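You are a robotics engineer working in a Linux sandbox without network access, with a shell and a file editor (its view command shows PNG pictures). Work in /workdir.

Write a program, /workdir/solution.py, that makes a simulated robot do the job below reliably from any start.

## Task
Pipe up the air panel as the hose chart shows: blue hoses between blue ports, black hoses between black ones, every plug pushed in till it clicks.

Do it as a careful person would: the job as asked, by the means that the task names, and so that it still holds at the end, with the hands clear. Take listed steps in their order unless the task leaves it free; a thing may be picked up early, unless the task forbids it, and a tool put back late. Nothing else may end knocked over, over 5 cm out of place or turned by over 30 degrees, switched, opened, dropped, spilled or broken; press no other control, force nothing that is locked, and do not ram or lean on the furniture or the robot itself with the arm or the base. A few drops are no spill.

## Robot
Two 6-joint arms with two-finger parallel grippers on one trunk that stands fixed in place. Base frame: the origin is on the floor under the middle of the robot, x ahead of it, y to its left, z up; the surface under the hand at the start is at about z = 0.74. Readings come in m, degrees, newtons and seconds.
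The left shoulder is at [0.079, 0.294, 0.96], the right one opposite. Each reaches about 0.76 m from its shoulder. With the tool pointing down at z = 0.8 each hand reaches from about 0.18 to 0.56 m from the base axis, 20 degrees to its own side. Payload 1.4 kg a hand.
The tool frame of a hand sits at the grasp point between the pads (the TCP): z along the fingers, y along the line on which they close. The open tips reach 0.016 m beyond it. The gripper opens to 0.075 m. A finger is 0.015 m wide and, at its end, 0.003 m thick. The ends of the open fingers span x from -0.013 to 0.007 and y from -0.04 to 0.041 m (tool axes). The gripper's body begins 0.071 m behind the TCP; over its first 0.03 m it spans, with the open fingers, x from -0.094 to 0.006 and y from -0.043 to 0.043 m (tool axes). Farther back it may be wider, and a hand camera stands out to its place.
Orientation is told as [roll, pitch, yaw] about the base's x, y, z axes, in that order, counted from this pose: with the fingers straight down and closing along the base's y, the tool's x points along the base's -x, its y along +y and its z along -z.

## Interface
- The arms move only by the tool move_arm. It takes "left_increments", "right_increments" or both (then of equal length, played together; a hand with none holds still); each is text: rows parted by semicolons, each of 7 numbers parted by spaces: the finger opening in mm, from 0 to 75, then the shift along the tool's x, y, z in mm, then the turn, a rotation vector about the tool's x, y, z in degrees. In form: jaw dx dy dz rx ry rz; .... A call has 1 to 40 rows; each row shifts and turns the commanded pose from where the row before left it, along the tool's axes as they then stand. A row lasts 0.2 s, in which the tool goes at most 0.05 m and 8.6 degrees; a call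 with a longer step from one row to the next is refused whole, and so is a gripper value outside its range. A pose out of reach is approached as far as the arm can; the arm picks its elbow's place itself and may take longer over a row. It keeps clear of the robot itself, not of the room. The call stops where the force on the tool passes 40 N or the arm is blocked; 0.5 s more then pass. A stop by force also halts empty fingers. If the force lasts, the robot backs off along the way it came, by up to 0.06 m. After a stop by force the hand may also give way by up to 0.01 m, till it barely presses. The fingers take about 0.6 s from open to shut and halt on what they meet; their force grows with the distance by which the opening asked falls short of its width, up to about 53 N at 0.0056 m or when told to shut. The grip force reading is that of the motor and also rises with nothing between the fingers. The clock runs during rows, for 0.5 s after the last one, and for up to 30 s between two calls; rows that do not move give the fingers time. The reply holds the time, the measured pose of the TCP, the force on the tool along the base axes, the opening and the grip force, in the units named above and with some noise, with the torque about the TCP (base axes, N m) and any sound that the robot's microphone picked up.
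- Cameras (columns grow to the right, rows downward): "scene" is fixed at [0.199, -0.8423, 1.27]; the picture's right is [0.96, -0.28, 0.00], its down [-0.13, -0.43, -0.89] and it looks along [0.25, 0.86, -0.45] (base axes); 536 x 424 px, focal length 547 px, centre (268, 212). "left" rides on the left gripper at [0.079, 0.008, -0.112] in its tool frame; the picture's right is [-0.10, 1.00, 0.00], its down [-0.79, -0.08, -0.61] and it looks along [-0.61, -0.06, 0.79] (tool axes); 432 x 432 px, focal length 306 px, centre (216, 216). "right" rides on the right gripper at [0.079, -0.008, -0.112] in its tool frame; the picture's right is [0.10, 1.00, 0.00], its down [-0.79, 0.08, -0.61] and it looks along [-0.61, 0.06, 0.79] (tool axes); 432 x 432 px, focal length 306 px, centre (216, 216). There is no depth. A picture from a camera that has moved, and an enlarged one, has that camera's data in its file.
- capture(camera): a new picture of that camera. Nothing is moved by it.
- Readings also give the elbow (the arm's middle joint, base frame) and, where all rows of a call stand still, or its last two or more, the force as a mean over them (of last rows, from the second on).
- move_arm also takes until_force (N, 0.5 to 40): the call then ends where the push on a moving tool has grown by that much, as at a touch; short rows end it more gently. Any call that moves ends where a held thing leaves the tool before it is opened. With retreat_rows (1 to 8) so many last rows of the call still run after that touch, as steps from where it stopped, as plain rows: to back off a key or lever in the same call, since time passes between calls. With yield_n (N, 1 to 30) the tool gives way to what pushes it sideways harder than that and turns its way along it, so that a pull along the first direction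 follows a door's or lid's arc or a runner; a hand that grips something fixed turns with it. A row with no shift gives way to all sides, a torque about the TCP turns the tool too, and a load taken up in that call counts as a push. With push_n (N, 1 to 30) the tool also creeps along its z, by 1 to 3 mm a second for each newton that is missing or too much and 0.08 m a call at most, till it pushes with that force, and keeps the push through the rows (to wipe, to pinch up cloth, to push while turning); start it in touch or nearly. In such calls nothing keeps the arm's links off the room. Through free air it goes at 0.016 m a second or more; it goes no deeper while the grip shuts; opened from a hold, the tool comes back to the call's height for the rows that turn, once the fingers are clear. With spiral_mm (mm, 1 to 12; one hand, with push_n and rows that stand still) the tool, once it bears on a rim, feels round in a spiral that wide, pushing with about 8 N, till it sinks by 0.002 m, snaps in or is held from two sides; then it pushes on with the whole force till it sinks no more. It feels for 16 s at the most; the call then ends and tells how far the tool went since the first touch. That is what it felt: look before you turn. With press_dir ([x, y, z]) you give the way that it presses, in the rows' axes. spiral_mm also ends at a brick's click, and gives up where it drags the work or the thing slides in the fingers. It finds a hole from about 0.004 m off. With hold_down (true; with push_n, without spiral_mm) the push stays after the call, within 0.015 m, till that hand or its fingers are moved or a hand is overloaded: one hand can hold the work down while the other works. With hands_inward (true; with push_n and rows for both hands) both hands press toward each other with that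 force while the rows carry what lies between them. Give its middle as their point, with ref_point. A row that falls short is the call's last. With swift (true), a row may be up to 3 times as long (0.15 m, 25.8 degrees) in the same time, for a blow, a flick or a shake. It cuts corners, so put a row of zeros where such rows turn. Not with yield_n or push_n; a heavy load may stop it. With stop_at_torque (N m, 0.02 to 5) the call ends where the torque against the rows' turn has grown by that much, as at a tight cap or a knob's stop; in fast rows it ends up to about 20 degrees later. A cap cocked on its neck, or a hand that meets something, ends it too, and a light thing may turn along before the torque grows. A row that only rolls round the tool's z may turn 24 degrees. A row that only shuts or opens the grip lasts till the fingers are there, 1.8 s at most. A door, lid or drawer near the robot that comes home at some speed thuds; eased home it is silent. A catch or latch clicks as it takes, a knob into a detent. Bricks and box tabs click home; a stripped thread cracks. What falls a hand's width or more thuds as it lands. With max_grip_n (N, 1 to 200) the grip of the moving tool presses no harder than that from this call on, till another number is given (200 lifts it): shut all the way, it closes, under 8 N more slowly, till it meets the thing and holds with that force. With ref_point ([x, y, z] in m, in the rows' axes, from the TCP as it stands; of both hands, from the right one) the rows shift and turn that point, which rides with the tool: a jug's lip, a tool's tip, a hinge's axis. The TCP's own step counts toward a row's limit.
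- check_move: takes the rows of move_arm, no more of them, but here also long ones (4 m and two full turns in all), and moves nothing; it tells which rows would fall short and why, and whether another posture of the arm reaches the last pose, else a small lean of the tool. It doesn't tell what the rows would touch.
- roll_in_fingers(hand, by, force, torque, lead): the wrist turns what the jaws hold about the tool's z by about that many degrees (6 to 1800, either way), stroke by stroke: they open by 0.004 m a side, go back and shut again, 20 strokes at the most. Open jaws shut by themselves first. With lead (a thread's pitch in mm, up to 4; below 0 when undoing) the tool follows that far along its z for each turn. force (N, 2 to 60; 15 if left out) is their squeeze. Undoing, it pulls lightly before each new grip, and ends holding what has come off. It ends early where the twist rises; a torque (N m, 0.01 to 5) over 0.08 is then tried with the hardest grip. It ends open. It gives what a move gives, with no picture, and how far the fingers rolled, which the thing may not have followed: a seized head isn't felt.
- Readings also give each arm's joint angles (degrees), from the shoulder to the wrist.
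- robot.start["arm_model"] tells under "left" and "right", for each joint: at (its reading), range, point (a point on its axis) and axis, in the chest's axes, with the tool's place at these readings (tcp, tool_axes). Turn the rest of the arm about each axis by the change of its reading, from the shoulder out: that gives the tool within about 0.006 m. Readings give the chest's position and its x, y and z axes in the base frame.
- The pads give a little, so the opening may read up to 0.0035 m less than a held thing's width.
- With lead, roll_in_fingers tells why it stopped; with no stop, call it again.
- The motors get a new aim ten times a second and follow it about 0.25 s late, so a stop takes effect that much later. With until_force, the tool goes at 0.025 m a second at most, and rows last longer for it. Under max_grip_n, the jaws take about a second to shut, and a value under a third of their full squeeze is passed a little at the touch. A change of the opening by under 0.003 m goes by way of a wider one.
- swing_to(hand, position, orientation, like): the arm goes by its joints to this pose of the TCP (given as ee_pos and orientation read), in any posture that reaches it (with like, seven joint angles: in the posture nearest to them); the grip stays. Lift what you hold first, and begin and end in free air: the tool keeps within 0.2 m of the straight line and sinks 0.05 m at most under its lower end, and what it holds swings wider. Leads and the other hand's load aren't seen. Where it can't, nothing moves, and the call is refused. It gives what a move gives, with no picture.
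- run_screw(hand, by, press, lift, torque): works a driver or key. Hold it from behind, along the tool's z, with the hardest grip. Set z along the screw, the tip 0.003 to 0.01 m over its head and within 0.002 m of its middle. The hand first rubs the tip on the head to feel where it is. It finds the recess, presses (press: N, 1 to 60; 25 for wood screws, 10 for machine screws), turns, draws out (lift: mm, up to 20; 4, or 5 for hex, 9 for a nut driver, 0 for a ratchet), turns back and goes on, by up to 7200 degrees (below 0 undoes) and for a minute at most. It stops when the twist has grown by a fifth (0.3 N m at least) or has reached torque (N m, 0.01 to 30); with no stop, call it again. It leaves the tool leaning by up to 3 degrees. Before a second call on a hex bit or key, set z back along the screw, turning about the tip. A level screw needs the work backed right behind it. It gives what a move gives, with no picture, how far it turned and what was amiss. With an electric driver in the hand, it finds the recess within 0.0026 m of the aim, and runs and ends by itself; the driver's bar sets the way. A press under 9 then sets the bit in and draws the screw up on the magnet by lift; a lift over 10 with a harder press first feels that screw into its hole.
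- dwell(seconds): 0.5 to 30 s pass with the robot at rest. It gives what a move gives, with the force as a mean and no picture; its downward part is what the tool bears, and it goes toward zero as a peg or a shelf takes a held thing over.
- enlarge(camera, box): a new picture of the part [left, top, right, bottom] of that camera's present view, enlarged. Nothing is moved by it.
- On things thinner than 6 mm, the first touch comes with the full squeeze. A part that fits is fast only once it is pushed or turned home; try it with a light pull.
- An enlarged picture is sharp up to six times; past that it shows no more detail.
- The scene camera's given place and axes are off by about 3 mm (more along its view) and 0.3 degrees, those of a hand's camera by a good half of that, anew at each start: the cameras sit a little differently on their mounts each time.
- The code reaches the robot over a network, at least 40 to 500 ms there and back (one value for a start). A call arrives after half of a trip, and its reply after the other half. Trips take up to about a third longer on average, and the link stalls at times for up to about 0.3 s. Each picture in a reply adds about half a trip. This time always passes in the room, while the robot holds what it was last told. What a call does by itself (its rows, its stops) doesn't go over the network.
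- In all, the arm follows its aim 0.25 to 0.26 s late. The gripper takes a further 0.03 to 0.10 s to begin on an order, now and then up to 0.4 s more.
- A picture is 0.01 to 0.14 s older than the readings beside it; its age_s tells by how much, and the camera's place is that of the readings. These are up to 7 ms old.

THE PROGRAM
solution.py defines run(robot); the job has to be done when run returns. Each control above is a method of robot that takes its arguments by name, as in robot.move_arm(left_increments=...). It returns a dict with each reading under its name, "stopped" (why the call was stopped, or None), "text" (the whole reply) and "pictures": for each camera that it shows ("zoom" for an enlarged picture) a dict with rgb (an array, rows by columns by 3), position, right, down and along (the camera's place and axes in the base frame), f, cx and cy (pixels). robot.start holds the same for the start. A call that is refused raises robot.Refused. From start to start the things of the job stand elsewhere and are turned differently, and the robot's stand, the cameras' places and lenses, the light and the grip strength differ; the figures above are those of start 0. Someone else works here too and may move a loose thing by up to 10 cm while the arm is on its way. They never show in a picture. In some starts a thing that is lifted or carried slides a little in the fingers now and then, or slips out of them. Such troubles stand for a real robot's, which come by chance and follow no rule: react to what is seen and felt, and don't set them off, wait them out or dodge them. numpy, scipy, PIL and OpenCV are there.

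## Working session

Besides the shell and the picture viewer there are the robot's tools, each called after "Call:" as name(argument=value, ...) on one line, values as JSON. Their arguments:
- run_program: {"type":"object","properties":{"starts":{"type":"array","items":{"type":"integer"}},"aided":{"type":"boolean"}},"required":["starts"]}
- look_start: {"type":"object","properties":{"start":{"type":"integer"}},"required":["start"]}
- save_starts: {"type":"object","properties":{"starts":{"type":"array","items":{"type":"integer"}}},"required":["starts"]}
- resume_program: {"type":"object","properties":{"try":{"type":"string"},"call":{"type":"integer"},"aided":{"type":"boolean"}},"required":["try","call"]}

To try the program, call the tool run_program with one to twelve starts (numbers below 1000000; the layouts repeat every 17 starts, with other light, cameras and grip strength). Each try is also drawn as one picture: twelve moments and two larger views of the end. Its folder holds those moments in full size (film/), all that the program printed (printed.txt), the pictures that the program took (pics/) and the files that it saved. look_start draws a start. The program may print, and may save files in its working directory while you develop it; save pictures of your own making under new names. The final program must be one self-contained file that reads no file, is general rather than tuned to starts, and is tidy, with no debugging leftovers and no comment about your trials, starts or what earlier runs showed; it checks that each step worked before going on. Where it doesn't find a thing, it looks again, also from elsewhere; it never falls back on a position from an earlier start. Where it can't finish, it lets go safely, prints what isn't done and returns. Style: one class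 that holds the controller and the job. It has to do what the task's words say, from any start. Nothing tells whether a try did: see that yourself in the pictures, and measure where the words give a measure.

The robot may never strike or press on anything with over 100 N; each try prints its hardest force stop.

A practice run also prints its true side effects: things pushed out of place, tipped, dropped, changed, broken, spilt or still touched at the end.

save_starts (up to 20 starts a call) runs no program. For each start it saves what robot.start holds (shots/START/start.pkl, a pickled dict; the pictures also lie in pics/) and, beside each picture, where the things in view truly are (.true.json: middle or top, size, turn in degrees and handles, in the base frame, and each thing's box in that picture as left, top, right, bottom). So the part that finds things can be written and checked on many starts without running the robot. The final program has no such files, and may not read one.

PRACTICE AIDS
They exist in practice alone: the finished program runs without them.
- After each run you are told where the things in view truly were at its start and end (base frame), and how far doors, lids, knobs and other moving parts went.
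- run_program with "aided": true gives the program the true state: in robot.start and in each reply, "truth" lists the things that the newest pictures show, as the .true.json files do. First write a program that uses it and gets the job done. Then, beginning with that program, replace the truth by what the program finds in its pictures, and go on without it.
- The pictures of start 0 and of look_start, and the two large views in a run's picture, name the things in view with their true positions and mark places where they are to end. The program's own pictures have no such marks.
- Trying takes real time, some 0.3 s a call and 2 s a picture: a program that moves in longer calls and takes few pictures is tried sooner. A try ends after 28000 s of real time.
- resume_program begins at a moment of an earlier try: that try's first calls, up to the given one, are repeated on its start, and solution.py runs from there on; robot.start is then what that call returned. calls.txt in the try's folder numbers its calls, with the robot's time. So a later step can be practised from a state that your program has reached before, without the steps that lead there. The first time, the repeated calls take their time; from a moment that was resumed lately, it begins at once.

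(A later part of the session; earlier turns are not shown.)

```bash
cd /workdir && ls && ls dev tmp | head -120 && cat dev/wrap.py && cat tmp/stub.py && cat tmp/sum.sh
```

```text
dev
pics
runs
shots
solution.py
start0
tmp
dev:
__pycache__
base.py
build.py
cal.py
job.py
p0_head.py
p0_init.py
p1_kin.py
p2_move.py
p3_vis.py
p4_chart.py
p5_pick.py
p6_hang.py
p7_seat.py
p8_main.py
vis.py
wrap.py

tmp:
a.png
ba.py
cal.pkl
cal2.py
cal_old.py
chart.py
e.py
e30.py
e31.py
e32.py
e33.py
e34.py
e35.py
e36.py
e37.py
e38.py
e39.py
e40.py
e41.py
e42.py
e50.py
e51.py
e52.py
e53.py
e54.py
e55.py
e56.py
e57.py
ed.py
err0.pkl
err11.pkl
err7.pkl
held2.pkl
job_old.py
last.sh
lg.sh
m0.png
m1.png
m2.png
mk.py
mont.py
pan.py
panels.pkl
port2.pkl
push.npy
r2.py
reach.py
res.sh
stub.py
sum.sh
t.py
t1.py
t10.py
t11.py
t12.py
t2.py
t20.py
t21.py
t22.py
t23.py
t24.py
t25.py
t26.py
t27.py
t28.py
t29.py
t3.py
t30.py
t31.py
t32.py
t33.py
t4.py
t40.py
t41.py
t42.py
t43.py
t44.py
t45.py
t46.py
t47.py
t48.py
t49.py
t5.py
t50.py
t51.py
t52.py
t53.py
t54.py
t6.py
t7.py
t8.py
t9.py
top.py
v.py
w.py
"""Development wrapper: logs calls, records pictures and state, compares with the truth."""
import sys,os,pickle,traceback,copy
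from job import *
np.set_printoptions(precision=4,suppress=True,linewidth=200,legacy='1.25')
def mm(v): return np.round(np.asarray(v)*1000,1)
class Dbg(AirPanelJob):
    def __init__(s,robot):
        super().__init__(robot); s.V=[]; s.n=0; s.snaps={}; s.truth=[]; s.depth=0
    def snapshot(s):
        return copy.deepcopy({k:getattr(s,k) for k in s.__dict__ if k not in('robot','V','snaps','state','sightings','arms','depth','find_panel','calibrate')})
    def call(s,name,**k):
        r=super().call(name,**k); s.n+=1
        if r.get('truth'): s.truth=r['truth']
        if name in('capture','enlarge'):
            c=k['camera']; s.V.append((s.n,c,r['pictures']['zoom' if name=='enlarge' else c],None if c=='scene' else s.joints(c),r.get('truth')))
        lag=max([np.linalg.norm(s.reading(h)[0]-s.command[h][0]) for h in HANDS if h+'_increments' in k] or [0])
        if lag>.02 and not getattr(s,'pushing',0): s.say('LAG %.0f'%(lag*1000),[f.name for f in traceback.extract_stack()[-5:-2]],*[(h,'aim',np.degrees(s.aim[h]).round(),'is',np.degrees(s.joints(h)).round()) for h in HANDS if h+'_increments' in k])
        if name=='move_arm':
            E={k:str(v)[:400] for k,v in r.items() if k not in s.robot.start and k!='heard'}
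            if E: print(s.n,E,file=open('text.log','a'))
            if lag>.02: print(s.n,r['text'],file=open('full.log','a'))
        if r.get('stopped') or r.get('heard'): s.say('  !!',name,r.get('stopped'),r.get('heard'))
        with open('calls.log','a') as f:
            print(s.n,'%.1f'%s.state['t'],name,*['| %s %s lag %s F %s w %.1f'%(h[0],s.pose(h)[0].round(3),mm(s.reading(h)[0]-s.command[h][0]),s.state[h+'_ft_force'],s.state[h+'_width']*1000) for h in HANDS if h+'_increments' in k],r.get('heard') or '',file=f)
        return r
    def say(s,*a): print('#%d t%.0f'%(s.n,s.state['t']),*a)
    def vs(s,plug):
        if plug is None: return 'None'
        c=plug[0]-0.022*plug[1]; T=[t for t in s.truth if 'plug' in t['name']]
        if not T or min(np.linalg.norm(c-t['centre']) for t in T)>.025: return 'c %s ax %s'%(c.round(3),plug[1].round(2))
        t=min(T,key=lambda t:np.linalg.norm(c-t['centre']))
        return 'c %s err %s tilt %.0f/%s'%(c.round(3),mm(c-t['centre']),angle(plug[1],-UP),t['tilt'])
    def plug_near(s,view,colour,tip,axis,reach,tilt,held=False):
        r=super().plug_near(view,colour,tip,axis,reach,tilt,held)
        if not held: s.say('  hanging',s.vs(r),'moved',None if r is None else mm(r[0]-tip))
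        return r
    def measure_held(s,hand,colour,view=None):
        r=super().measure_held(hand,colour,view); t,a=s.held[hand]
        s.say("  held",hand,r,len(s.tip_distances[hand]),'tip',mm(t),'ang %.1f side %.1f'%(np.degrees(np.arctan2(a[2],a[0])),np.degrees(a[1])),'out %.1f'%((t-PAD)@a*1000),'off %.1f'%(np.cross(t-PAD,a)[1]*1000),s.vs(s.held_plug(hand))); return r
    def fit_port(s,view,p):
        r=super().fit_port(view,p); s.say('  port',None if r is None else (r.round(4),mm(r-p))); return r
    def buried(s,hand,colour,tip,axis):
        r=super().buried(hand,colour,tip,axis)
        if r: s.say(' NOTE buried',tip.round(3))
        return r
    def lay_out(s,hand,bends):
        s.say(' NOTE lay_out',len(bends)); r=super().lay_out(hand,bends); s.say(' NOTE done',r,s.misses[-1:] and s.misses[-1].round(3)); return r
    def push_home(s,hand,port,top):
        g=s.held_plug(hand)[0]-top; n=s.n; T=s.true_plug(s.held_plug(hand)); s.pushing=1; miss=super().push_home(hand,port,top); r=port in s.seated; s.pushing=0; o=''
        if r and s.truth:
            s.capture(hand); U=s.true_plug(s.held_plug(hand)); yaw=heading(s.pose(hand)[1][:,2]); o='true miss (ahead,left) %s tilt %s'%(mm((T['centre']-g-np.array(U['centre']))@turn(np.radians(yaw)*UP))[:2],T['tilt'])
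        s.say(' pushed',hand,r,'calls',s.n-n,'gap',mm(g),o); return miss
    def true_plug(s,plug):
        c=plug[0]-0.022*plug[1]; T=[t for t in s.truth if 'plug' in t['name']]
        return min(T,key=lambda t:np.linalg.norm(c-t['centre'])) if T else None
    def survey(s,*a):
        r=super().survey(*a); b=r[0]; s.say(' survey',a[0],'%.2f'%b[0],*((b[1],s.vs(b[2:4]),'head %.0f crowd %.1f'%(heading(b[3]),b[4])) if b[0] else ()),'bends',len(r[1])); return r
    def grip(s,hand,tip,axis):
        super().grip(hand,tip,axis); s.say(' grip',hand,s.vs((tip,axis)),'w',s.state[hand+'_width'])
    def lay_down(s,h):
        super().lay_down(h); s.say(' laid',s.pose(h)[0].round(3))
    def plan_meeting(s,h):
        r=super().plan_meeting(h); p,R=s.true_chain(h,r[0])[:2]; s.say(' meeting',r[1].round(3),'holder',p.round(3),'yaw %.0f'%heading(R[:,2]),'bend %.0f'%angle(R@s.held[h][1],UP)); return r
    def bring_to_ports(s,t):
        r=super().bring_to_ports(t); s.say(' at ports',t,r); return r
    def step(s,pair):
        for k in s.seated:
            for t in s.truth:
                if 'plug' in t['name'] and np.linalg.norm((t['centre']-s.ports()[k])[:2])<.015 and (t['centre'][2]>.8085 or t['tilt']>5): s.say('LOOSE',k,t['centre'],t['tilt'])
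        s.snaps[s.n]=s.snapshot(); s.say('STEP',pair,'held',[h for h in HANDS if s.held[h]],'seated',sorted(s.seated)); return super().step(pair)
    def read_chart(s):
        if getattr(s,'pairs_',None): return s.pairs_
        s.pairs_=super().read_chart(); s.say('chart',s.pairs_,'panel',s.panel,[len(x[3]) for x in s.sightings]); return s.pairs_
def go(robot,resume=None,cls=Dbg):
    sys.stdout=open('log.txt','w',buffering=1)
    if resume:
        run,n=resume; rec=pickle.load(open(f'/workdir/runs/{run}/rec.pkl','rb')); now=dict(robot.start)
        class Rb:
            start=rec['start']
            def __getattr__(s,k): return getattr(robot,k)
        j=cls(Rb()); j.__dict__.update(rec['snaps'][n]); j.state.update(now); j.find_panel=j.calibrate=lambda:None
    else: j=cls(robot)
    try: j.run()
    except Exception: traceback.print_exc(file=sys.stdout)
    finally:
        j.say('END seated',sorted(j.seated))
        pickle.dump(dict(start=j.robot.start,last=j.snapshot() if not resume else None,V=j.V,snaps=j.snaps,errors=j.errors,guess=j.panel_guess),open('rec.pkl','wb'))
import sys; sys.path.insert(0,'/workdir/dev')
import wrap
def run(robot): wrap.go(robot)
#!/bin/bash
# short summary of the latest batch (or of the given run number)
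n=${1:-$(ls /workdir/runs | tail -1 | cut -c1-3)}
for d in /workdir/runs/${n}_*; do echo "== $(basename $d) $(grep END $d/log.txt | cut -c1-90)"
 grep "^[A-Z]* b[a-z]*:\|^[A-Za-z.]*Error\|Refused\|LOOSE\|pushed.*False\|laid\|NOTE" $d/log.txt | cut -c1-110 | uniq -c | sed 's/^ *1 /  /'
 grep "!!" $d/log.txt | grep -v "None snap$" | sed 's/the force on the tool passed its limit//; s/(the readings.*)//' | cut -c1-110
 grep LAG $d/log.txt | awk '{printf "%s:%s ",$1,$4} END{if(NR)print ""}' | cut -c1-200
done
```

```bash
cd /workdir && cat dev/p0_head.py dev/p0_init.py dev/p1_kin.py dev/p2_move.py
```

```text
"""Pipe up the air panel as its hose chart shows.

The arms first calibrate themselves on the panel's ports and read the chart.  For each hose one
hand takes a plug from the table and lifts it till the other plug hangs free; the other hand takes
that one in the air.  Then each hand guides its plug into its port by camera and pushes it home.
"""
import itertools

import cv2
import numpy as np
from scipy.ndimage import gaussian_filter1d
from scipy.optimize import least_squares
from scipy.spatial.transform import Rotation

MM = 0.001
UP = np.array([0.0, 0.0, 1.0])
HANDS = ("left", "right")
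SIDE = {"left": 1, "right": -1}
OTHER = {"left": "right", "right": "left"}
COLOURS = ("blue", "black")

# The ports from the middle of the valve row: valves 1 to 3, then the cylinders, blue before black.
PORTS = MM * np.array([[0, 85, 0], [0, 51, 0], [0, 17, 0], [0, -17, 0], [0, -51, 0], [0, -85, 0],
                       [80, 105, 0], [125, 105, 0], [80, 0, 0], [125, 0, 0], [80, -105, 0], [125, -105, 0]])
PORT_NAMES = [f"{part} {colour}" for part in ("VALVE 1", "VALVE 2", "VALVE 3", "STOPPER", "FEED", "EJECT")
              for colour in COLOURS]
PORT_HEIGHT = 0.0555
RING_RADIUS, COLLAR_RADIUS, COLLAR_DEPTH, NECK_RADIUS = 0.00385, 0.0092, 0.0043, 0.0079

# The same ports as dots on the chart: to the left of its middle, and up from its lower edge.
CHART_DOTS = MM * np.array([[110, 55], [66, 55], [22, 55], [-22, 55], [-66, 55], [-110, 55],
                            [135, 179], [135, 214], [0, 179], [0, 214], [-135, 179], [-135, 214]])
CHART_HALF_WIDTH, CHART_HEIGHT, CHART_LEAN = 0.215, 0.305, np.radians(30)
CHART_JOG = 0.036       # a black line leaves its cylinder's dot sideways by this much

# A plug, measured back from the end of its brass tip.
TIP_RADIUS, TIP_LENGTH, BODY_RADIUS, BODY_END, PLUG_LENGTH = 0.003, 0.011, 0.0065, 0.037, 0.044
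GRIP_AT = 0.026
HOSE_LENGTH, HOSE_RADIUS, HOSE_BEND = 0.354, 0.002, 0.032
HOSE_SPAN = 0.31        # the farthest that a hose's two plugs are taken apart
ARCH_FOOT, ARCH_TOP = 0.06, 0.21        # a fitted hose bends from this far over its ports and stays under that

# The joints: how stiff their motors hold (N m a radian), and how far an aim leads before friction lets go.
STIFFNESS = np.array([300, 420, 250, 28, 15, 15])
STICK = np.radians([0.03, 0.2, 0.08, 0.45, 0.5, 0.45])

# The hand, in its tool frame.
PAD = np.array([0.0, 0.0, 0.012])
CAMERA = np.array([0.079, 0.0, -0.112])
CLEAR_VIEW = np.array([-0.36, 0.0, 0.933])      # where the camera looks past the fingers
PICK_LEAN = 38          # a plug taken with this lean stands upright when the hand leans 52 the other way
TAKE_LEAN = -60         # flat enough for a hanging hose to pass the gripper's body
FAIR_GRASP = 0.5        # under this merit a hose is rather laid out anew than taken as it lies
HOVER = 0.04            # the hand looks at a lying plug from this far over its grasp
HANG_HEIGHT = 0.16      # a hanging plug is taken this far over the table
# Where a hand looks for lying plugs, from the middle of the valve row: ahead, and to its own side.
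SURVEY_SPOTS = ((0, 0.22), (0.17, 0.2), (-0.08, 0.12), (0.19, 0.13), (0, 0.33), (0.2, 0.32), (-0.08, 0.02))

# Balls that cover the hand: place, radius and the jaw with which they move; the fingertips come first.
HAND_BALLS = np.array([[x * MM, side * y * MM, z * MM, radius * MM, side * moves] for x, y, z, radius, moves in (
    (1, 2, 11, 5, 1), (-4, 4, -2, 11, 1), (-12, 8, -22, 17, 1), (-10, 12, -50, 20, 1), (-42, 12, -52, 18, 1),
    (-16, 30, -88, 24, 0), (-70, 30, -88, 24, 0), (-43, 4, -125, 32, 0), (40, 4, -125, 12, 0), (85, 8, -120, 15, 0))
    for side in (-1, 1)])
TIP_BALLS = 6
# Balls along the arm, as blends of the joints' places.
ARM_BALLS = np.array([(1 - share) * np.eye(6)[k] + share * np.eye(6)[k + 1] for k, share in (
    (1, 0.6), (2, 0), (2, 0.25), (2, 0.5), (2, 0.75), (3, 0), (4, 0), (4, 1))])
BALL_RADII = np.r_[HAND_BALLS[:, 3], MM * np.array([42, 48, 52, 48, 44, 42, 38, 36])]
PANEL_BOX = ([-0.048, -0.146, -1], [0.162, 0.146, -0.016])
TRUNK_BOXES = (([-1, -0.45, 0], [0.168, 0.45, 0.858]), ([-1, -0.128, 0], [0.068, 0.128, 2]))
SHOULDER_RADIUS = 0.052


class Setback(Exception):
    """A step didn't work; the job looks at how things stand and goes on from there."""


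def unit(v):
    v = np.asarray(v, float)
    return v / (np.linalg.norm(v, axis=-1, keepdims=True) + 1e-12)


def turn(vector):
    return Rotation.from_rotvec(np.reshape(vector, (-1, 3))).as_matrix().reshape(np.shape(vector) + (3,))


def turn_of(matrix):
    return Rotation.from_matrix(matrix).as_rotvec()


def apply(matrices, vectors):
    return np.einsum("...ij,...j->...i", matrices, vectors)


def angle(a, b):
    return np.degrees(np.arccos(np.clip(np.sum(unit(a) * unit(b), -1), -1, 1)))


def heading(v):
    return np.degrees(np.arctan2(v[..., 1], v[..., 0]))


def level(degrees):
    radians = np.radians(degrees)
    return np.stack([np.cos(radians), np.sin(radians), np.zeros_like(radians)], -1)


def count_near(point, others, distance=0.015):
    return sum(np.linalg.norm(point - other) < distance for other in others)


def grid(*ranges):
    return [values.ravel() for values in np.meshgrid(*ranges, indexing="ij")]


def tool_axes(yaw, lean, bank=0.0):
    """Fingers down and yawed, banked about the level x, and leaning toward the camera's side (degrees)."""
    angles = np.stack(np.broadcast_arrays(yaw, bank, lean), -1) + [0.0, 0.0, 180.0]
    return Rotation.from_euler("ZXY", angles.reshape(-1, 3), degrees=True).as_matrix().reshape(angles.shape + (3,))


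def chart_axes(yaw):
    """To the chart's left, up along its face, and out of it."""
    return turn(yaw * UP) @ turn([0, CHART_LEAN, 0]) @ [[0, 0, -1], [1, 0, 0], [0, 1, 0]]


def project(view, points):
    seen = (np.asarray(points) - view["position"]) @ view["axes"]
    return view["centre"] + view["f"] * seen[..., :2] / np.maximum(seen[..., 2:], 1e-3)


def rays(view, pixels):
    flat = (np.asarray(pixels) - view["centre"]) / view["f"]
    return unit(flat @ view["axes"][:, :2].T + view["axes"][:, 2])


def on_plane(view, pixels, point, normal=UP):
    ray = rays(view, pixels)
    return view["position"] + ray * (((point - view["position"]) @ normal) / (ray @ normal))[..., None]


def inside(view, pixels, border=0):
    return np.all((pixels >= border) & (pixels <= np.array(view["rgb"].shape[1::-1]) - border), -1)


def past_fingers(view, pixels):
    return pixels[..., 1] < view["centre"][1] - 0.17 * view["f"]


def shifted(view, twist):
    return dict(view, position=view["position"] + twist[:3], axes=turn(twist[3:]) @ view["axes"])


def sample(image, pixels):
    flat = (pixels.reshape(-1, 2) - 0.5).astype(np.float32)
    padded = np.pad(flat, ((0, -len(flat) % 1024), (0, 0))).reshape(-1, 1024, 2)
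    values = cv2.remap(image, padded, None, cv2.INTER_LINEAR).reshape(-1, *image.shape[2:])
    return values[:len(flat)].reshape(pixels.shape[:-1] + image.shape[2:])


def tint(rgb, colour):
    """How surely each pixel is blue, black or brass, from 0 to 1."""
    red, green, blue = np.moveaxis(rgb, -1, 0)
    if colour == "blue":
        value = ((blue - (red + green) / 2) / (rgb.mean(-1) + 30) - 0.15) / 0.35
    elif colour == "black":
        value = (0.58 - rgb.max(-1) / max(np.percentile(rgb.max(-1), 85), 90)) / 0.22
        value = np.minimum(value, 1 - tint(rgb, "blue"))
    else:
        yellow = np.minimum(red, green)
        value = ((yellow - blue) / (yellow + 20) - 0.17) / 0.17
    return np.clip(value, 0, 1).astype(np.float32)


def brass_spots(view):
    """The pixels at the middles of a picture's brass patches, largest first."""
    size = max(3, int(view["f"] / 100) | 1)
    mask = cv2.morphologyEx((tint(view["rgb"], "brass") > 0.5) * np.uint8(1), cv2.MORPH_CLOSE, np.ones((size, size)))
    _, _, stats, middles = cv2.connectedComponentsWithStats(mask)
    areas = stats[1:, cv2.CC_STAT_AREA]
    return middles[1:][np.argsort(-areas)[:np.sum(areas >= 8 * (view["f"] / 300) ** 2)]] + 0.5


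class AirPanelJob:
    # Where the calibrated errors lie in self.errors, after the four of the panel's pose.  An arm has
    # six for its joints, and a shift and a turn each for its camera and for its foot.
    SLOTS = {"scene": slice(4, 10), "left": slice(10, 28), "right": slice(28, 46)}

    def __init__(self, robot):
        self.robot = robot
        self.state = dict(robot.start)
        chest = np.array(self.state["chest position"])
        self.arms = {hand: self.read_arm(self.state["arm_model"][hand], chest) for hand in HANDS}
        self.first_reading = {hand: self.reading(hand) for hand in HANDS}
        self.command = dict(self.first_reading)
        self.aim = {hand: self.joints(hand) for hand in HANDS}
        self.lead = {hand: np.zeros(6) for hand in HANDS}       # how far each aim leads its joint, within STICK
        self.jaws = {hand: 75.0 for hand in HANDS}
        self.errors, self.sightings = np.zeros(46), []
        self.panel_guess = np.array([0.42, 0.0, 0.74 + PORT_HEIGHT, 0.0])
        self.chart = None                               # the middle of its lower edge and its axes
        self.held = {hand: None for hand in HANDS}      # a held plug's tip and axis in the tool frame
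        self.tip_distances = {hand: [] for hand in HANDS}       # from the hand's camera, as clear looks told
        self.pairs, self.seated, self.clicks, self.setbacks = [], set(), 0, 0
        self.lying, self.misses = [], []                # tips seen on the table, and those that eluded the fingers
        self.just_laid_out = False
        self.takes_left = 0                             # tries at a hanging plug before the hose is put down again

    # ---------------------------------------------------------------- kinematics

    @staticmethod
    def read_arm(model, chest):
        moving = [k for k, (low, high) in enumerate(model["range"]) if high > low]
        left, _, right = np.linalg.svd(np.array(model["tool_axes"]).T)
        return {"moving": moving, "at": np.radians(model["at"])[moving], "range": np.radians(model["range"])[moving],
                "points": np.array(model["point"])[moving] + chest, "axes": unit(np.array(model["axis"])[moving]),
                "tcp": np.array(model["tcp"]) + chest, "tool": left @ right}

    def chain(self, hand, joints):
        """The tool's place and axes, and each joint's, as the motors reckon them."""
        arm = self.arms[hand]
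        change = np.asarray(joints) - arm["at"]
        steps = turn(change[..., None] * arm["axes"])
        rotation, shift, points, axes = np.eye(3) + 0 * steps[..., 0, :, :], 0.0, [], []
        for k, (point, axis) in enumerate(zip(arm["points"], arm["axes"])):
            points.append(rotation @ point + shift)
            axes.append(rotation @ axis)
            rotation = rotation @ steps[..., k, :, :]
            shift = points[-1] - rotation @ point
        return rotation @ arm["tcp"] + shift, rotation @ arm["tool"], np.stack(points, -2), np.stack(axes, -2)

    def true_chain(self, hand, joints):
        """The same with the calibrated errors of the joints and of the arm's foot."""
        error, foot = self.errors[self.SLOTS[hand]], self.arms[hand]["points"][0]
        place, tool, points, axes = self.chain(hand, joints + error[:6])
        tip = turn(error[15:18])
        shift = foot + error[12:15] - tip @ foot
        return place @ tip.T + shift, tip @ tool, points @ tip.T + shift, axes @ tip.T

    def solve(self, hand, place, tool):
        """The joint readings for true poses, and how many degrees they keep from the arm's limits."""
        arm, error = self.arms[hand], self.errors[self.SLOTS[hand]]
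        points, axes, tip = arm["points"], arm["axes"], turn(error[15:18])
        place, rotation = (place - points[0] - error[12:15]) @ tip + points[0], tip.T @ tool @ arm["tool"].T

        def swing(axis, a, b):
            return np.arctan2(np.cross(a, b) @ axis, np.sum(a * b, -1) - (a @ axis) * (b @ axis))

        wrist0 = points[4] + axes[4] * ((points[5] - points[4]) @ axes[4])
        wrist = place + rotation @ (wrist0 - arm["tcp"])
        yaw = swing(axes[0], np.cross(axes[1], UP), wrist - points[0])
        back = turn(-yaw[..., None] * axes[0])
        wrist, rotation = apply(back, wrist - points[0]) + points[0], back @ rotation
        pitch = swing(axes[1], axes[5], rotation @ axes[5])
        bend = turn(pitch[..., None] * axes[1])
        span = wrist - bend @ (wrist0 - points[3]) - points[1]
        upper, fore = points[2] - points[1], points[3] - points[2]
        a, b, c = np.linalg.norm(upper), np.linalg.norm(fore), np.linalg.norm(span, axis=-1)
        cosine = (c * c - a * a - b * b) / (2 * a * b)
        fold = np.arccos(np.clip(cosine, -1, 1))
        shoulder = swing(axes[1], upper, span) - np.arctan2(b * np.sin(fold), a + b * np.cos(fold))
        elbow = fold - swing(axes[1], upper, fore)
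        rest = np.swapaxes(bend, -1, -2) @ rotation
        change = np.stack([yaw, shoulder, elbow, pitch - shoulder - elbow, swing(axes[4], axes[5], rest @ axes[5]),
                           swing(axes[5], axes[4] @ rest, axes[4])], -1)
        middle = arm["range"].mean(1)
        joints = (arm["at"] + change - error[:6] - middle + np.pi) % (2 * np.pi) - np.pi + middle
        margin = np.degrees(np.minimum(joints - arm["range"][:, 0], arm["range"][:, 1] - joints).min(-1))
        return joints, np.where(cosine > 1, -90.0, np.minimum(margin, np.degrees(fold) - 8))

    def joints(self, hand):
        return np.radians(self.state[hand + "_joint angles"])[self.arms[hand]["moving"]]

    def reading(self, hand):
        angles = Rotation.from_euler("xyz", self.state[hand + "_orientation"], degrees=True)
        return np.array(self.state[hand + "_ee_pos"]), angles.as_matrix() @ tool_axes(0, 0)

    def corrected(self, hand, joints, place, axes):
        """Where something truly is that rides on the tool and is read at this place."""
        read, true = self.chain(hand, joints), self.true_chain(hand, joints)
        change = true[1] @ read[1].T
        return true[0] + change @ (place - read[0]), change @ axes

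    def pose(self, hand):
        return self.corrected(hand, self.joints(hand), *self.reading(hand))


    # ---------------------------------------------------------------- keeping clear

    def balls(self, hand, joints):
        """The centres of the balls that cover a hand and its arm."""
        place, tool, points, _ = self.true_chain(hand, joints)
        local = HAND_BALLS[:, :3] + np.outer(HAND_BALLS[:, 4], [0, MM * max(self.jaws[hand], 13) / 2, 0])
        return np.concatenate([place[..., None, :] + local @ np.swapaxes(tool, -1, -2), ARM_BALLS @ points], -2)

    def room(self, points):
        """How far these points are from the table, the panel, the seated plugs, the chart and the trunk."""
        def from_box(local, low, high):
            beyond = np.maximum(low - local, local - high)
            return np.linalg.norm(np.maximum(beyond, 0), axis=-1) + np.minimum(beyond.max(-1), 0)

        on_panel = (points - self.panel[:3]) @ turn(self.panel[3] * UP)
        foot, axes = self.chart or self.likely_chart()
        gaps = [points[..., 2] - self.table, from_box(on_panel, *PANEL_BOX),
                from_box((points - foot) @ axes, [-CHART_HALF_WIDTH, 0, -0.3], [CHART_HALF_WIDTH, CHART_HEIGHT, 0]),
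                *(from_box(points, *box) for box in TRUNK_BOXES)]
        beside = np.linalg.norm(on_panel[..., None, :2] - PORTS[:, :2], axis=-1) - COLLAR_RADIUS
        above = on_panel[..., 2:] - [0.05 * (port in self.seated) for port in range(len(PORTS))]
        gaps.append(np.hypot(np.maximum(beside, 0), np.maximum(above, 0)).min(-1))
        return np.min(gaps, 0)

    def clearance(self, hand, joints, other_joints=None, tips=True):
        """The least gap between an arm and anything else, the other arm included."""
        mine = self.balls(hand, joints)
        theirs = self.balls(OTHER[hand], self.aim[OTHER[hand]] if other_joints is None else other_joints)
        apart = np.linalg.norm(mine[..., None, :] - theirs[..., None, :, :], axis=-1) - BALL_RADII
        shoulder = np.linalg.norm(mine - self.arms[hand]["points"][1], axis=-1) - SHOULDER_RADIUS
        shoulder[..., len(HAND_BALLS):] = 1
        gaps = np.min([self.room(mine), apart.min(-1), shoulder], 0) - BALL_RADII
        return gaps[..., 0 if tips else TIP_BALLS:].min(-1)

    def hose_gap(self, hand, joints):
        """How far an arm keeps from wherever the fitted hoses may stand."""
        balls, feet = self.balls(hand, joints), self.ports() + ARCH_FOOT * UP
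        gap = np.ones(balls.shape[:-1])
        for pair in filter(self.seated.issuperset, self.pairs):
            by_way_of = np.linalg.norm(balls[..., None, :] - feet[list(pair)], axis=-1).sum(-1)
            gap = np.minimum(gap, (by_way_of - HOSE_SPAN) / 2)
        return (gap - BALL_RADII).min(-1)

    def hose_slack(self, joints):
        """How much farther the ends of the held hose could part with the arms at these joints."""
        ends = [self.ports()[port] + ARCH_FOOT * UP for port in self.half_fitted()]
        for hand in filter(self.held.get, HANDS):
            (place, tool, _, _), (tip, axis) = self.true_chain(hand, joints.get(hand, self.aim[hand])), self.held[hand]
            ends.append(place + tool @ (tip - (TIP_LENGTH + ARCH_FOOT) * axis))
        return HOSE_SPAN - np.linalg.norm(ends[0] - ends[1], axis=-1) if len(ends) == 2 else 1.0

    def rate(self, hand, places, tools, gap=0.03, hoses=False, **how):
        """The joints for these poses, and a rating: 1 with room to spare, under 0 where it can't be done."""
        joints, margin = self.solve(hand, places, tools)
        rating = np.minimum(np.minimum((margin - 3) / 12, self.clearance(hand, joints, **how) / gap), 1)
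        return joints, np.minimum(rating, 0.5 + self.hose_gap(hand, joints) / 0.06) if hoses else rating

    # ---------------------------------------------------------------- moving

    def call(self, control, **arguments):
        reply = getattr(self.robot, control)(**arguments)
        self.state.update(reply)
        self.clicks += "snap" in str(reply.get("heard"))
        return reply

    def rows(self, hand, joints):
        lines = []
        for aim, place, tool in zip(joints, *self.chain(hand, joints)[:2]):
            last_place, last_tool = self.command[hand]
            row = [self.jaws[hand], *((place - last_place) @ last_tool / MM), *np.degrees(turn_of(last_tool.T @ tool))]
            lines.append(" ".join(f"{value:.4f}" for value in row))
            self.lead[hand] = np.clip(self.lead[hand] + aim - self.aim[hand], -STICK, STICK)
            self.aim[hand], self.command[hand] = aim, (place, tool)
        return "; ".join(lines)

    def play(self, paths, step=0.04, rest=1):
        """Follow joint paths of equal length, gently at both ends."""
        effort = 1e-6
        for hand, path in paths.items():
            places, tools = self.chain(hand, path)[:2]
            turns = np.linalg.norm(turn_of(tools[1:] @ np.swapaxes(tools[:-1], 1, 2)), axis=1)
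            effort = np.max(np.broadcast_arrays(effort, np.linalg.norm(np.diff(places, axis=0), axis=1) / step,
                                                np.degrees(turns) / 7.5, abs(np.diff(path, axis=0)).max(1) / 0.15), 0)
        done = np.r_[0, np.cumsum(effort)]
        count = int(1.3 * done[-1]) + 1
        share = np.r_[np.arange(1, count + 1) / count, np.ones(rest)]
        share = share - 0.25 * np.sin(2 * np.pi * share) / (2 * np.pi)
        paths = {hand: np.column_stack([np.interp(share * done[-1], done, joint) for joint in path.T])
                 for hand, path in paths.items()}
        for first in range(0, len(share), 40):
            rows = {hand + "_increments": self.rows(hand, path[first:first + 40]) for hand, path in paths.items()}
            try:
                reply = self.call("move_arm", **rows)
                trouble = reply["stopped"] or "hand out of reach" in reply["text"] and "out of reach"
            except self.robot.Refused:
                trouble = "refused"
            if trouble:
                for hand in paths:
                    self.aim[hand], self.command[hand] = self.joints(hand), self.reading(hand)
                raise Setback("a move was " + trouble)

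    def travel(self, goals, step=0.04):
        """Take one or both arms to these joint angles, on a curve that keeps clear of everything."""
        share, random = np.linspace(0, 1, 25)[:, None], np.random.RandomState(self.setbacks)
        size = min(1, max(np.linalg.norm(goal - self.aim[hand]) for hand, goal in goals.items()))

        def shortfall(gaps, enough, slope=0.2 * size):
            wanted = np.minimum(gaps[:, :1] + slope * share.T, gaps[:, -1:] + slope * (1 - share.T))
            return np.maximum(np.minimum(wanted, enough) - gaps, 0).max(1)

        for hand, goal in goals.items():
            low, high = self.arms[hand]["range"].T
            if np.any((goal < low) | (goal > high)):
                raise Setback("a pose is out of reach")
        best = {hand: np.zeros(6) for hand in goals}
        for spread in (0, 0.4, 0.3, 0.2, 0.12, 0.08):
            sizes = size * spread * np.linspace(0, 1, 40 if spread else 1)[:, None, None]
            bows = {hand: best[hand] + sizes * random.normal(size=(len(sizes), 1, 6)) * [1, 1, 1, 1, 0.6, 0]
                    for hand in goals}
            paths = {hand: self.aim[hand] + share * (goal - self.aim[hand]) + 4 * share * (1 - share) * bows[hand]
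                     for hand, goal in goals.items()}
            gaps = np.min([self.clearance(hand, paths[hand], paths.get(OTHER[hand])) for hand in goals], 0)
            slack = self.hose_slack(paths) + 0 * gaps
            lack = shortfall(gaps, 0.06) + 2 * shortfall(slack, 0.13)
            for hand, path in paths.items():
                (low, high), points = self.arms[hand]["range"].T, self.chain(hand, path)[2]
                lack += np.maximum(np.maximum(low + 0.03 - path, path - high + 0.03), 0).max((1, 2))
                lack += 0.7 * shortfall(self.hose_gap(hand, path), 0.04)
                # With its wrist straight over its foot, the arm can't follow a path.
                lack += shortfall(np.linalg.norm((points[..., 4, :] - points[..., 0, :])[..., :2], axis=-1), 0.13)
            k = np.argmin(lack + 0.02 * sum(np.linalg.norm(bow[:, 0], axis=1) for bow in bows.values()))
            best = {hand: bows[hand][k, 0] for hand in goals}
            if lack[k] < 0.003:
                break
        if max(shortfall(gaps, 0.01, 0)[k], shortfall(slack, 0.05, 0)[k]) > 0.005:
            raise Setback("there is no clear way for the arm")
        self.play({hand: path[k] for hand, path in paths.items()}, step)
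        for hand in goals:
            self.settle(hand)

    def settle(self, hand):
        """In free air the arm comes to rest where it is told to, so its reading corrects the reckoned command."""
        (place, tool), (read_place, read_tool) = self.command[hand], self.reading(hand)
        shift, rotation = read_place - place, turn_of(read_tool @ tool.T)
        shift, rotation = shift - np.clip(0.6 * shift, -0.005, 0.005), rotation - np.clip(0.6 * rotation, -0.02, 0.02)
        self.command[hand] = place + shift, turn(rotation) @ tool

    def bears_down(self, hand):
        return self.state[hand + "_ft_force"][2] > 11 or self.reading(hand)[0][2] - self.command[hand][0][2] > 0.011

    def half_fitted(self):
        """The ports that hold one end of a hose whose other end isn't seated."""
        return [port for pair in self.pairs for port in pair if self.seated.intersection(pair) == {port}]

    def aimed(self, hand):
        return self.true_chain(hand, self.aim[hand])[:2]

    def line(self, hand, shift, rotation=np.zeros(3), strain=np.zeros(6)):
        """The joints' aims that shift and turn the hand in a straight line, with friction allowed for."""
        place, tool = self.aimed(hand)
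        share = np.linspace(0, 1, 12)[:, None]
        path, margin = self.solve(hand, place + share * shift, turn(share * rotation) @ tool)
        if margin[-1] < min(margin[0], 0) - 1 or abs(np.diff(path, axis=0)).max() > 0.5:
            raise Setback("a pose is out of reach")
        change = path[-1] - path[0] + strain
        slack = (STICK * np.sign(change) - self.lead[hand]) * np.minimum(abs(change) / (0.4 * STICK), 1) ** 2
        return path + self.aim[hand] - path[0] + share * strain + np.minimum(6 * share, 1) * slack

    def glide(self, hand, shift, step=0.02, **how):
        self.play({hand: self.line(hand, shift, **how)}, step)

    def reach(self, hand, place, tool, within=0.001, step=0.02):
        """Go straight to a true pose, making up for the lag that the motors tell."""
        for gain in (1, 0.9, 0.8):
            now, axes = self.pose(hand)
            shift, rotation = place - now, turn_of(tool @ axes.T)
            if gain < 1 and self.bears_down(hand):
                shift[2] = max(shift[2], 0)
            if np.linalg.norm(shift) < within and np.linalg.norm(rotation) < 0.03:
                break
            self.glide(hand, gain * shift, step, rotation=gain * rotation)

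    def lower(self, hand, height):
        """Ease the hand down to this height, or till it rests lightly on something."""
        for _ in range(8):
            left = self.pose(hand)[0][2] - height
            if left < 0.0005 or self.bears_down(hand):
                break
            self.glide(hand, -min(left + 0.001, 0.0025) * UP, 0.002)
        if self.state[hand + "_ft_force"][2] > 18:
            self.glide(hand, 0.0015 * UP, 0.002)

    def withdraw(self, hand, distance, ways):
        """Move the hand straight along the first of these directions that has room, or else less far."""
        (place, tool), lengths = self.aimed(hand), np.linspace(0.02, distance, 7)[:, None]
        shifts = lengths[..., None] * unit(ways)
        ratings = self.rate(hand, place + shifts, np.broadcast_to(tool, shifts.shape + (3,)), 0.015, tips=False)[1]
        merit = np.minimum(np.minimum.accumulate(ratings), 0.6) + 2.5 * lengths - 0.03 * np.arange(len(ways))
        if merit.max() > -0.2:
            self.glide(hand, shifts.reshape(-1, 3)[merit.argmax()], 0.015)

    def set_jaws(self, hand, opening, rest=1):
        self.jaws[hand] = opening
        self.play({hand: np.array([self.aim[hand]] * 2)}, rest=rest)

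    def look_at(self, hand, point, distance, yaw, lean, radius=None):
        """A picture, or a close-up, of this point from about this yaw and lean of the hand, or None."""
        off_yaw, off_lean, factor = grid(np.arange(-165, 166, 15), np.arange(-40, 31, 10), [1, 0.8, 1.25])
        tools = tool_axes(yaw + off_yaw, lean + off_lean)
        places = point - apply(tools, distance * factor[:, None] * CLEAR_VIEW + CAMERA)
        joints, rating = self.rate(hand, places, tools, 0.05, hoses=True)
        best = np.argmax(rating - abs(off_yaw) / 300 - abs(off_lean) / 100 - abs(factor - 1) - 5 * (rating < 0.2))
        if rating[best] < 0.2:
            return None
        self.travel({hand: joints[best]})
        return self.close_up(hand, point, radius) if radius else self.capture(hand)

    def rest_joints(self, hand):
        return self.solve(hand, np.array([0.3, 0.36 * SIDE[hand], 1.04]), tool_axes(0, -15))[0]

    def parked(self, *hands):
        return all(abs(self.rest_joints(hand) - self.aim[hand]).max() < 0.01 for hand in hands)

    def park(self, *hands):
        if not self.parked(*hands):
            self.travel({hand: self.rest_joints(hand) for hand in hands})
```

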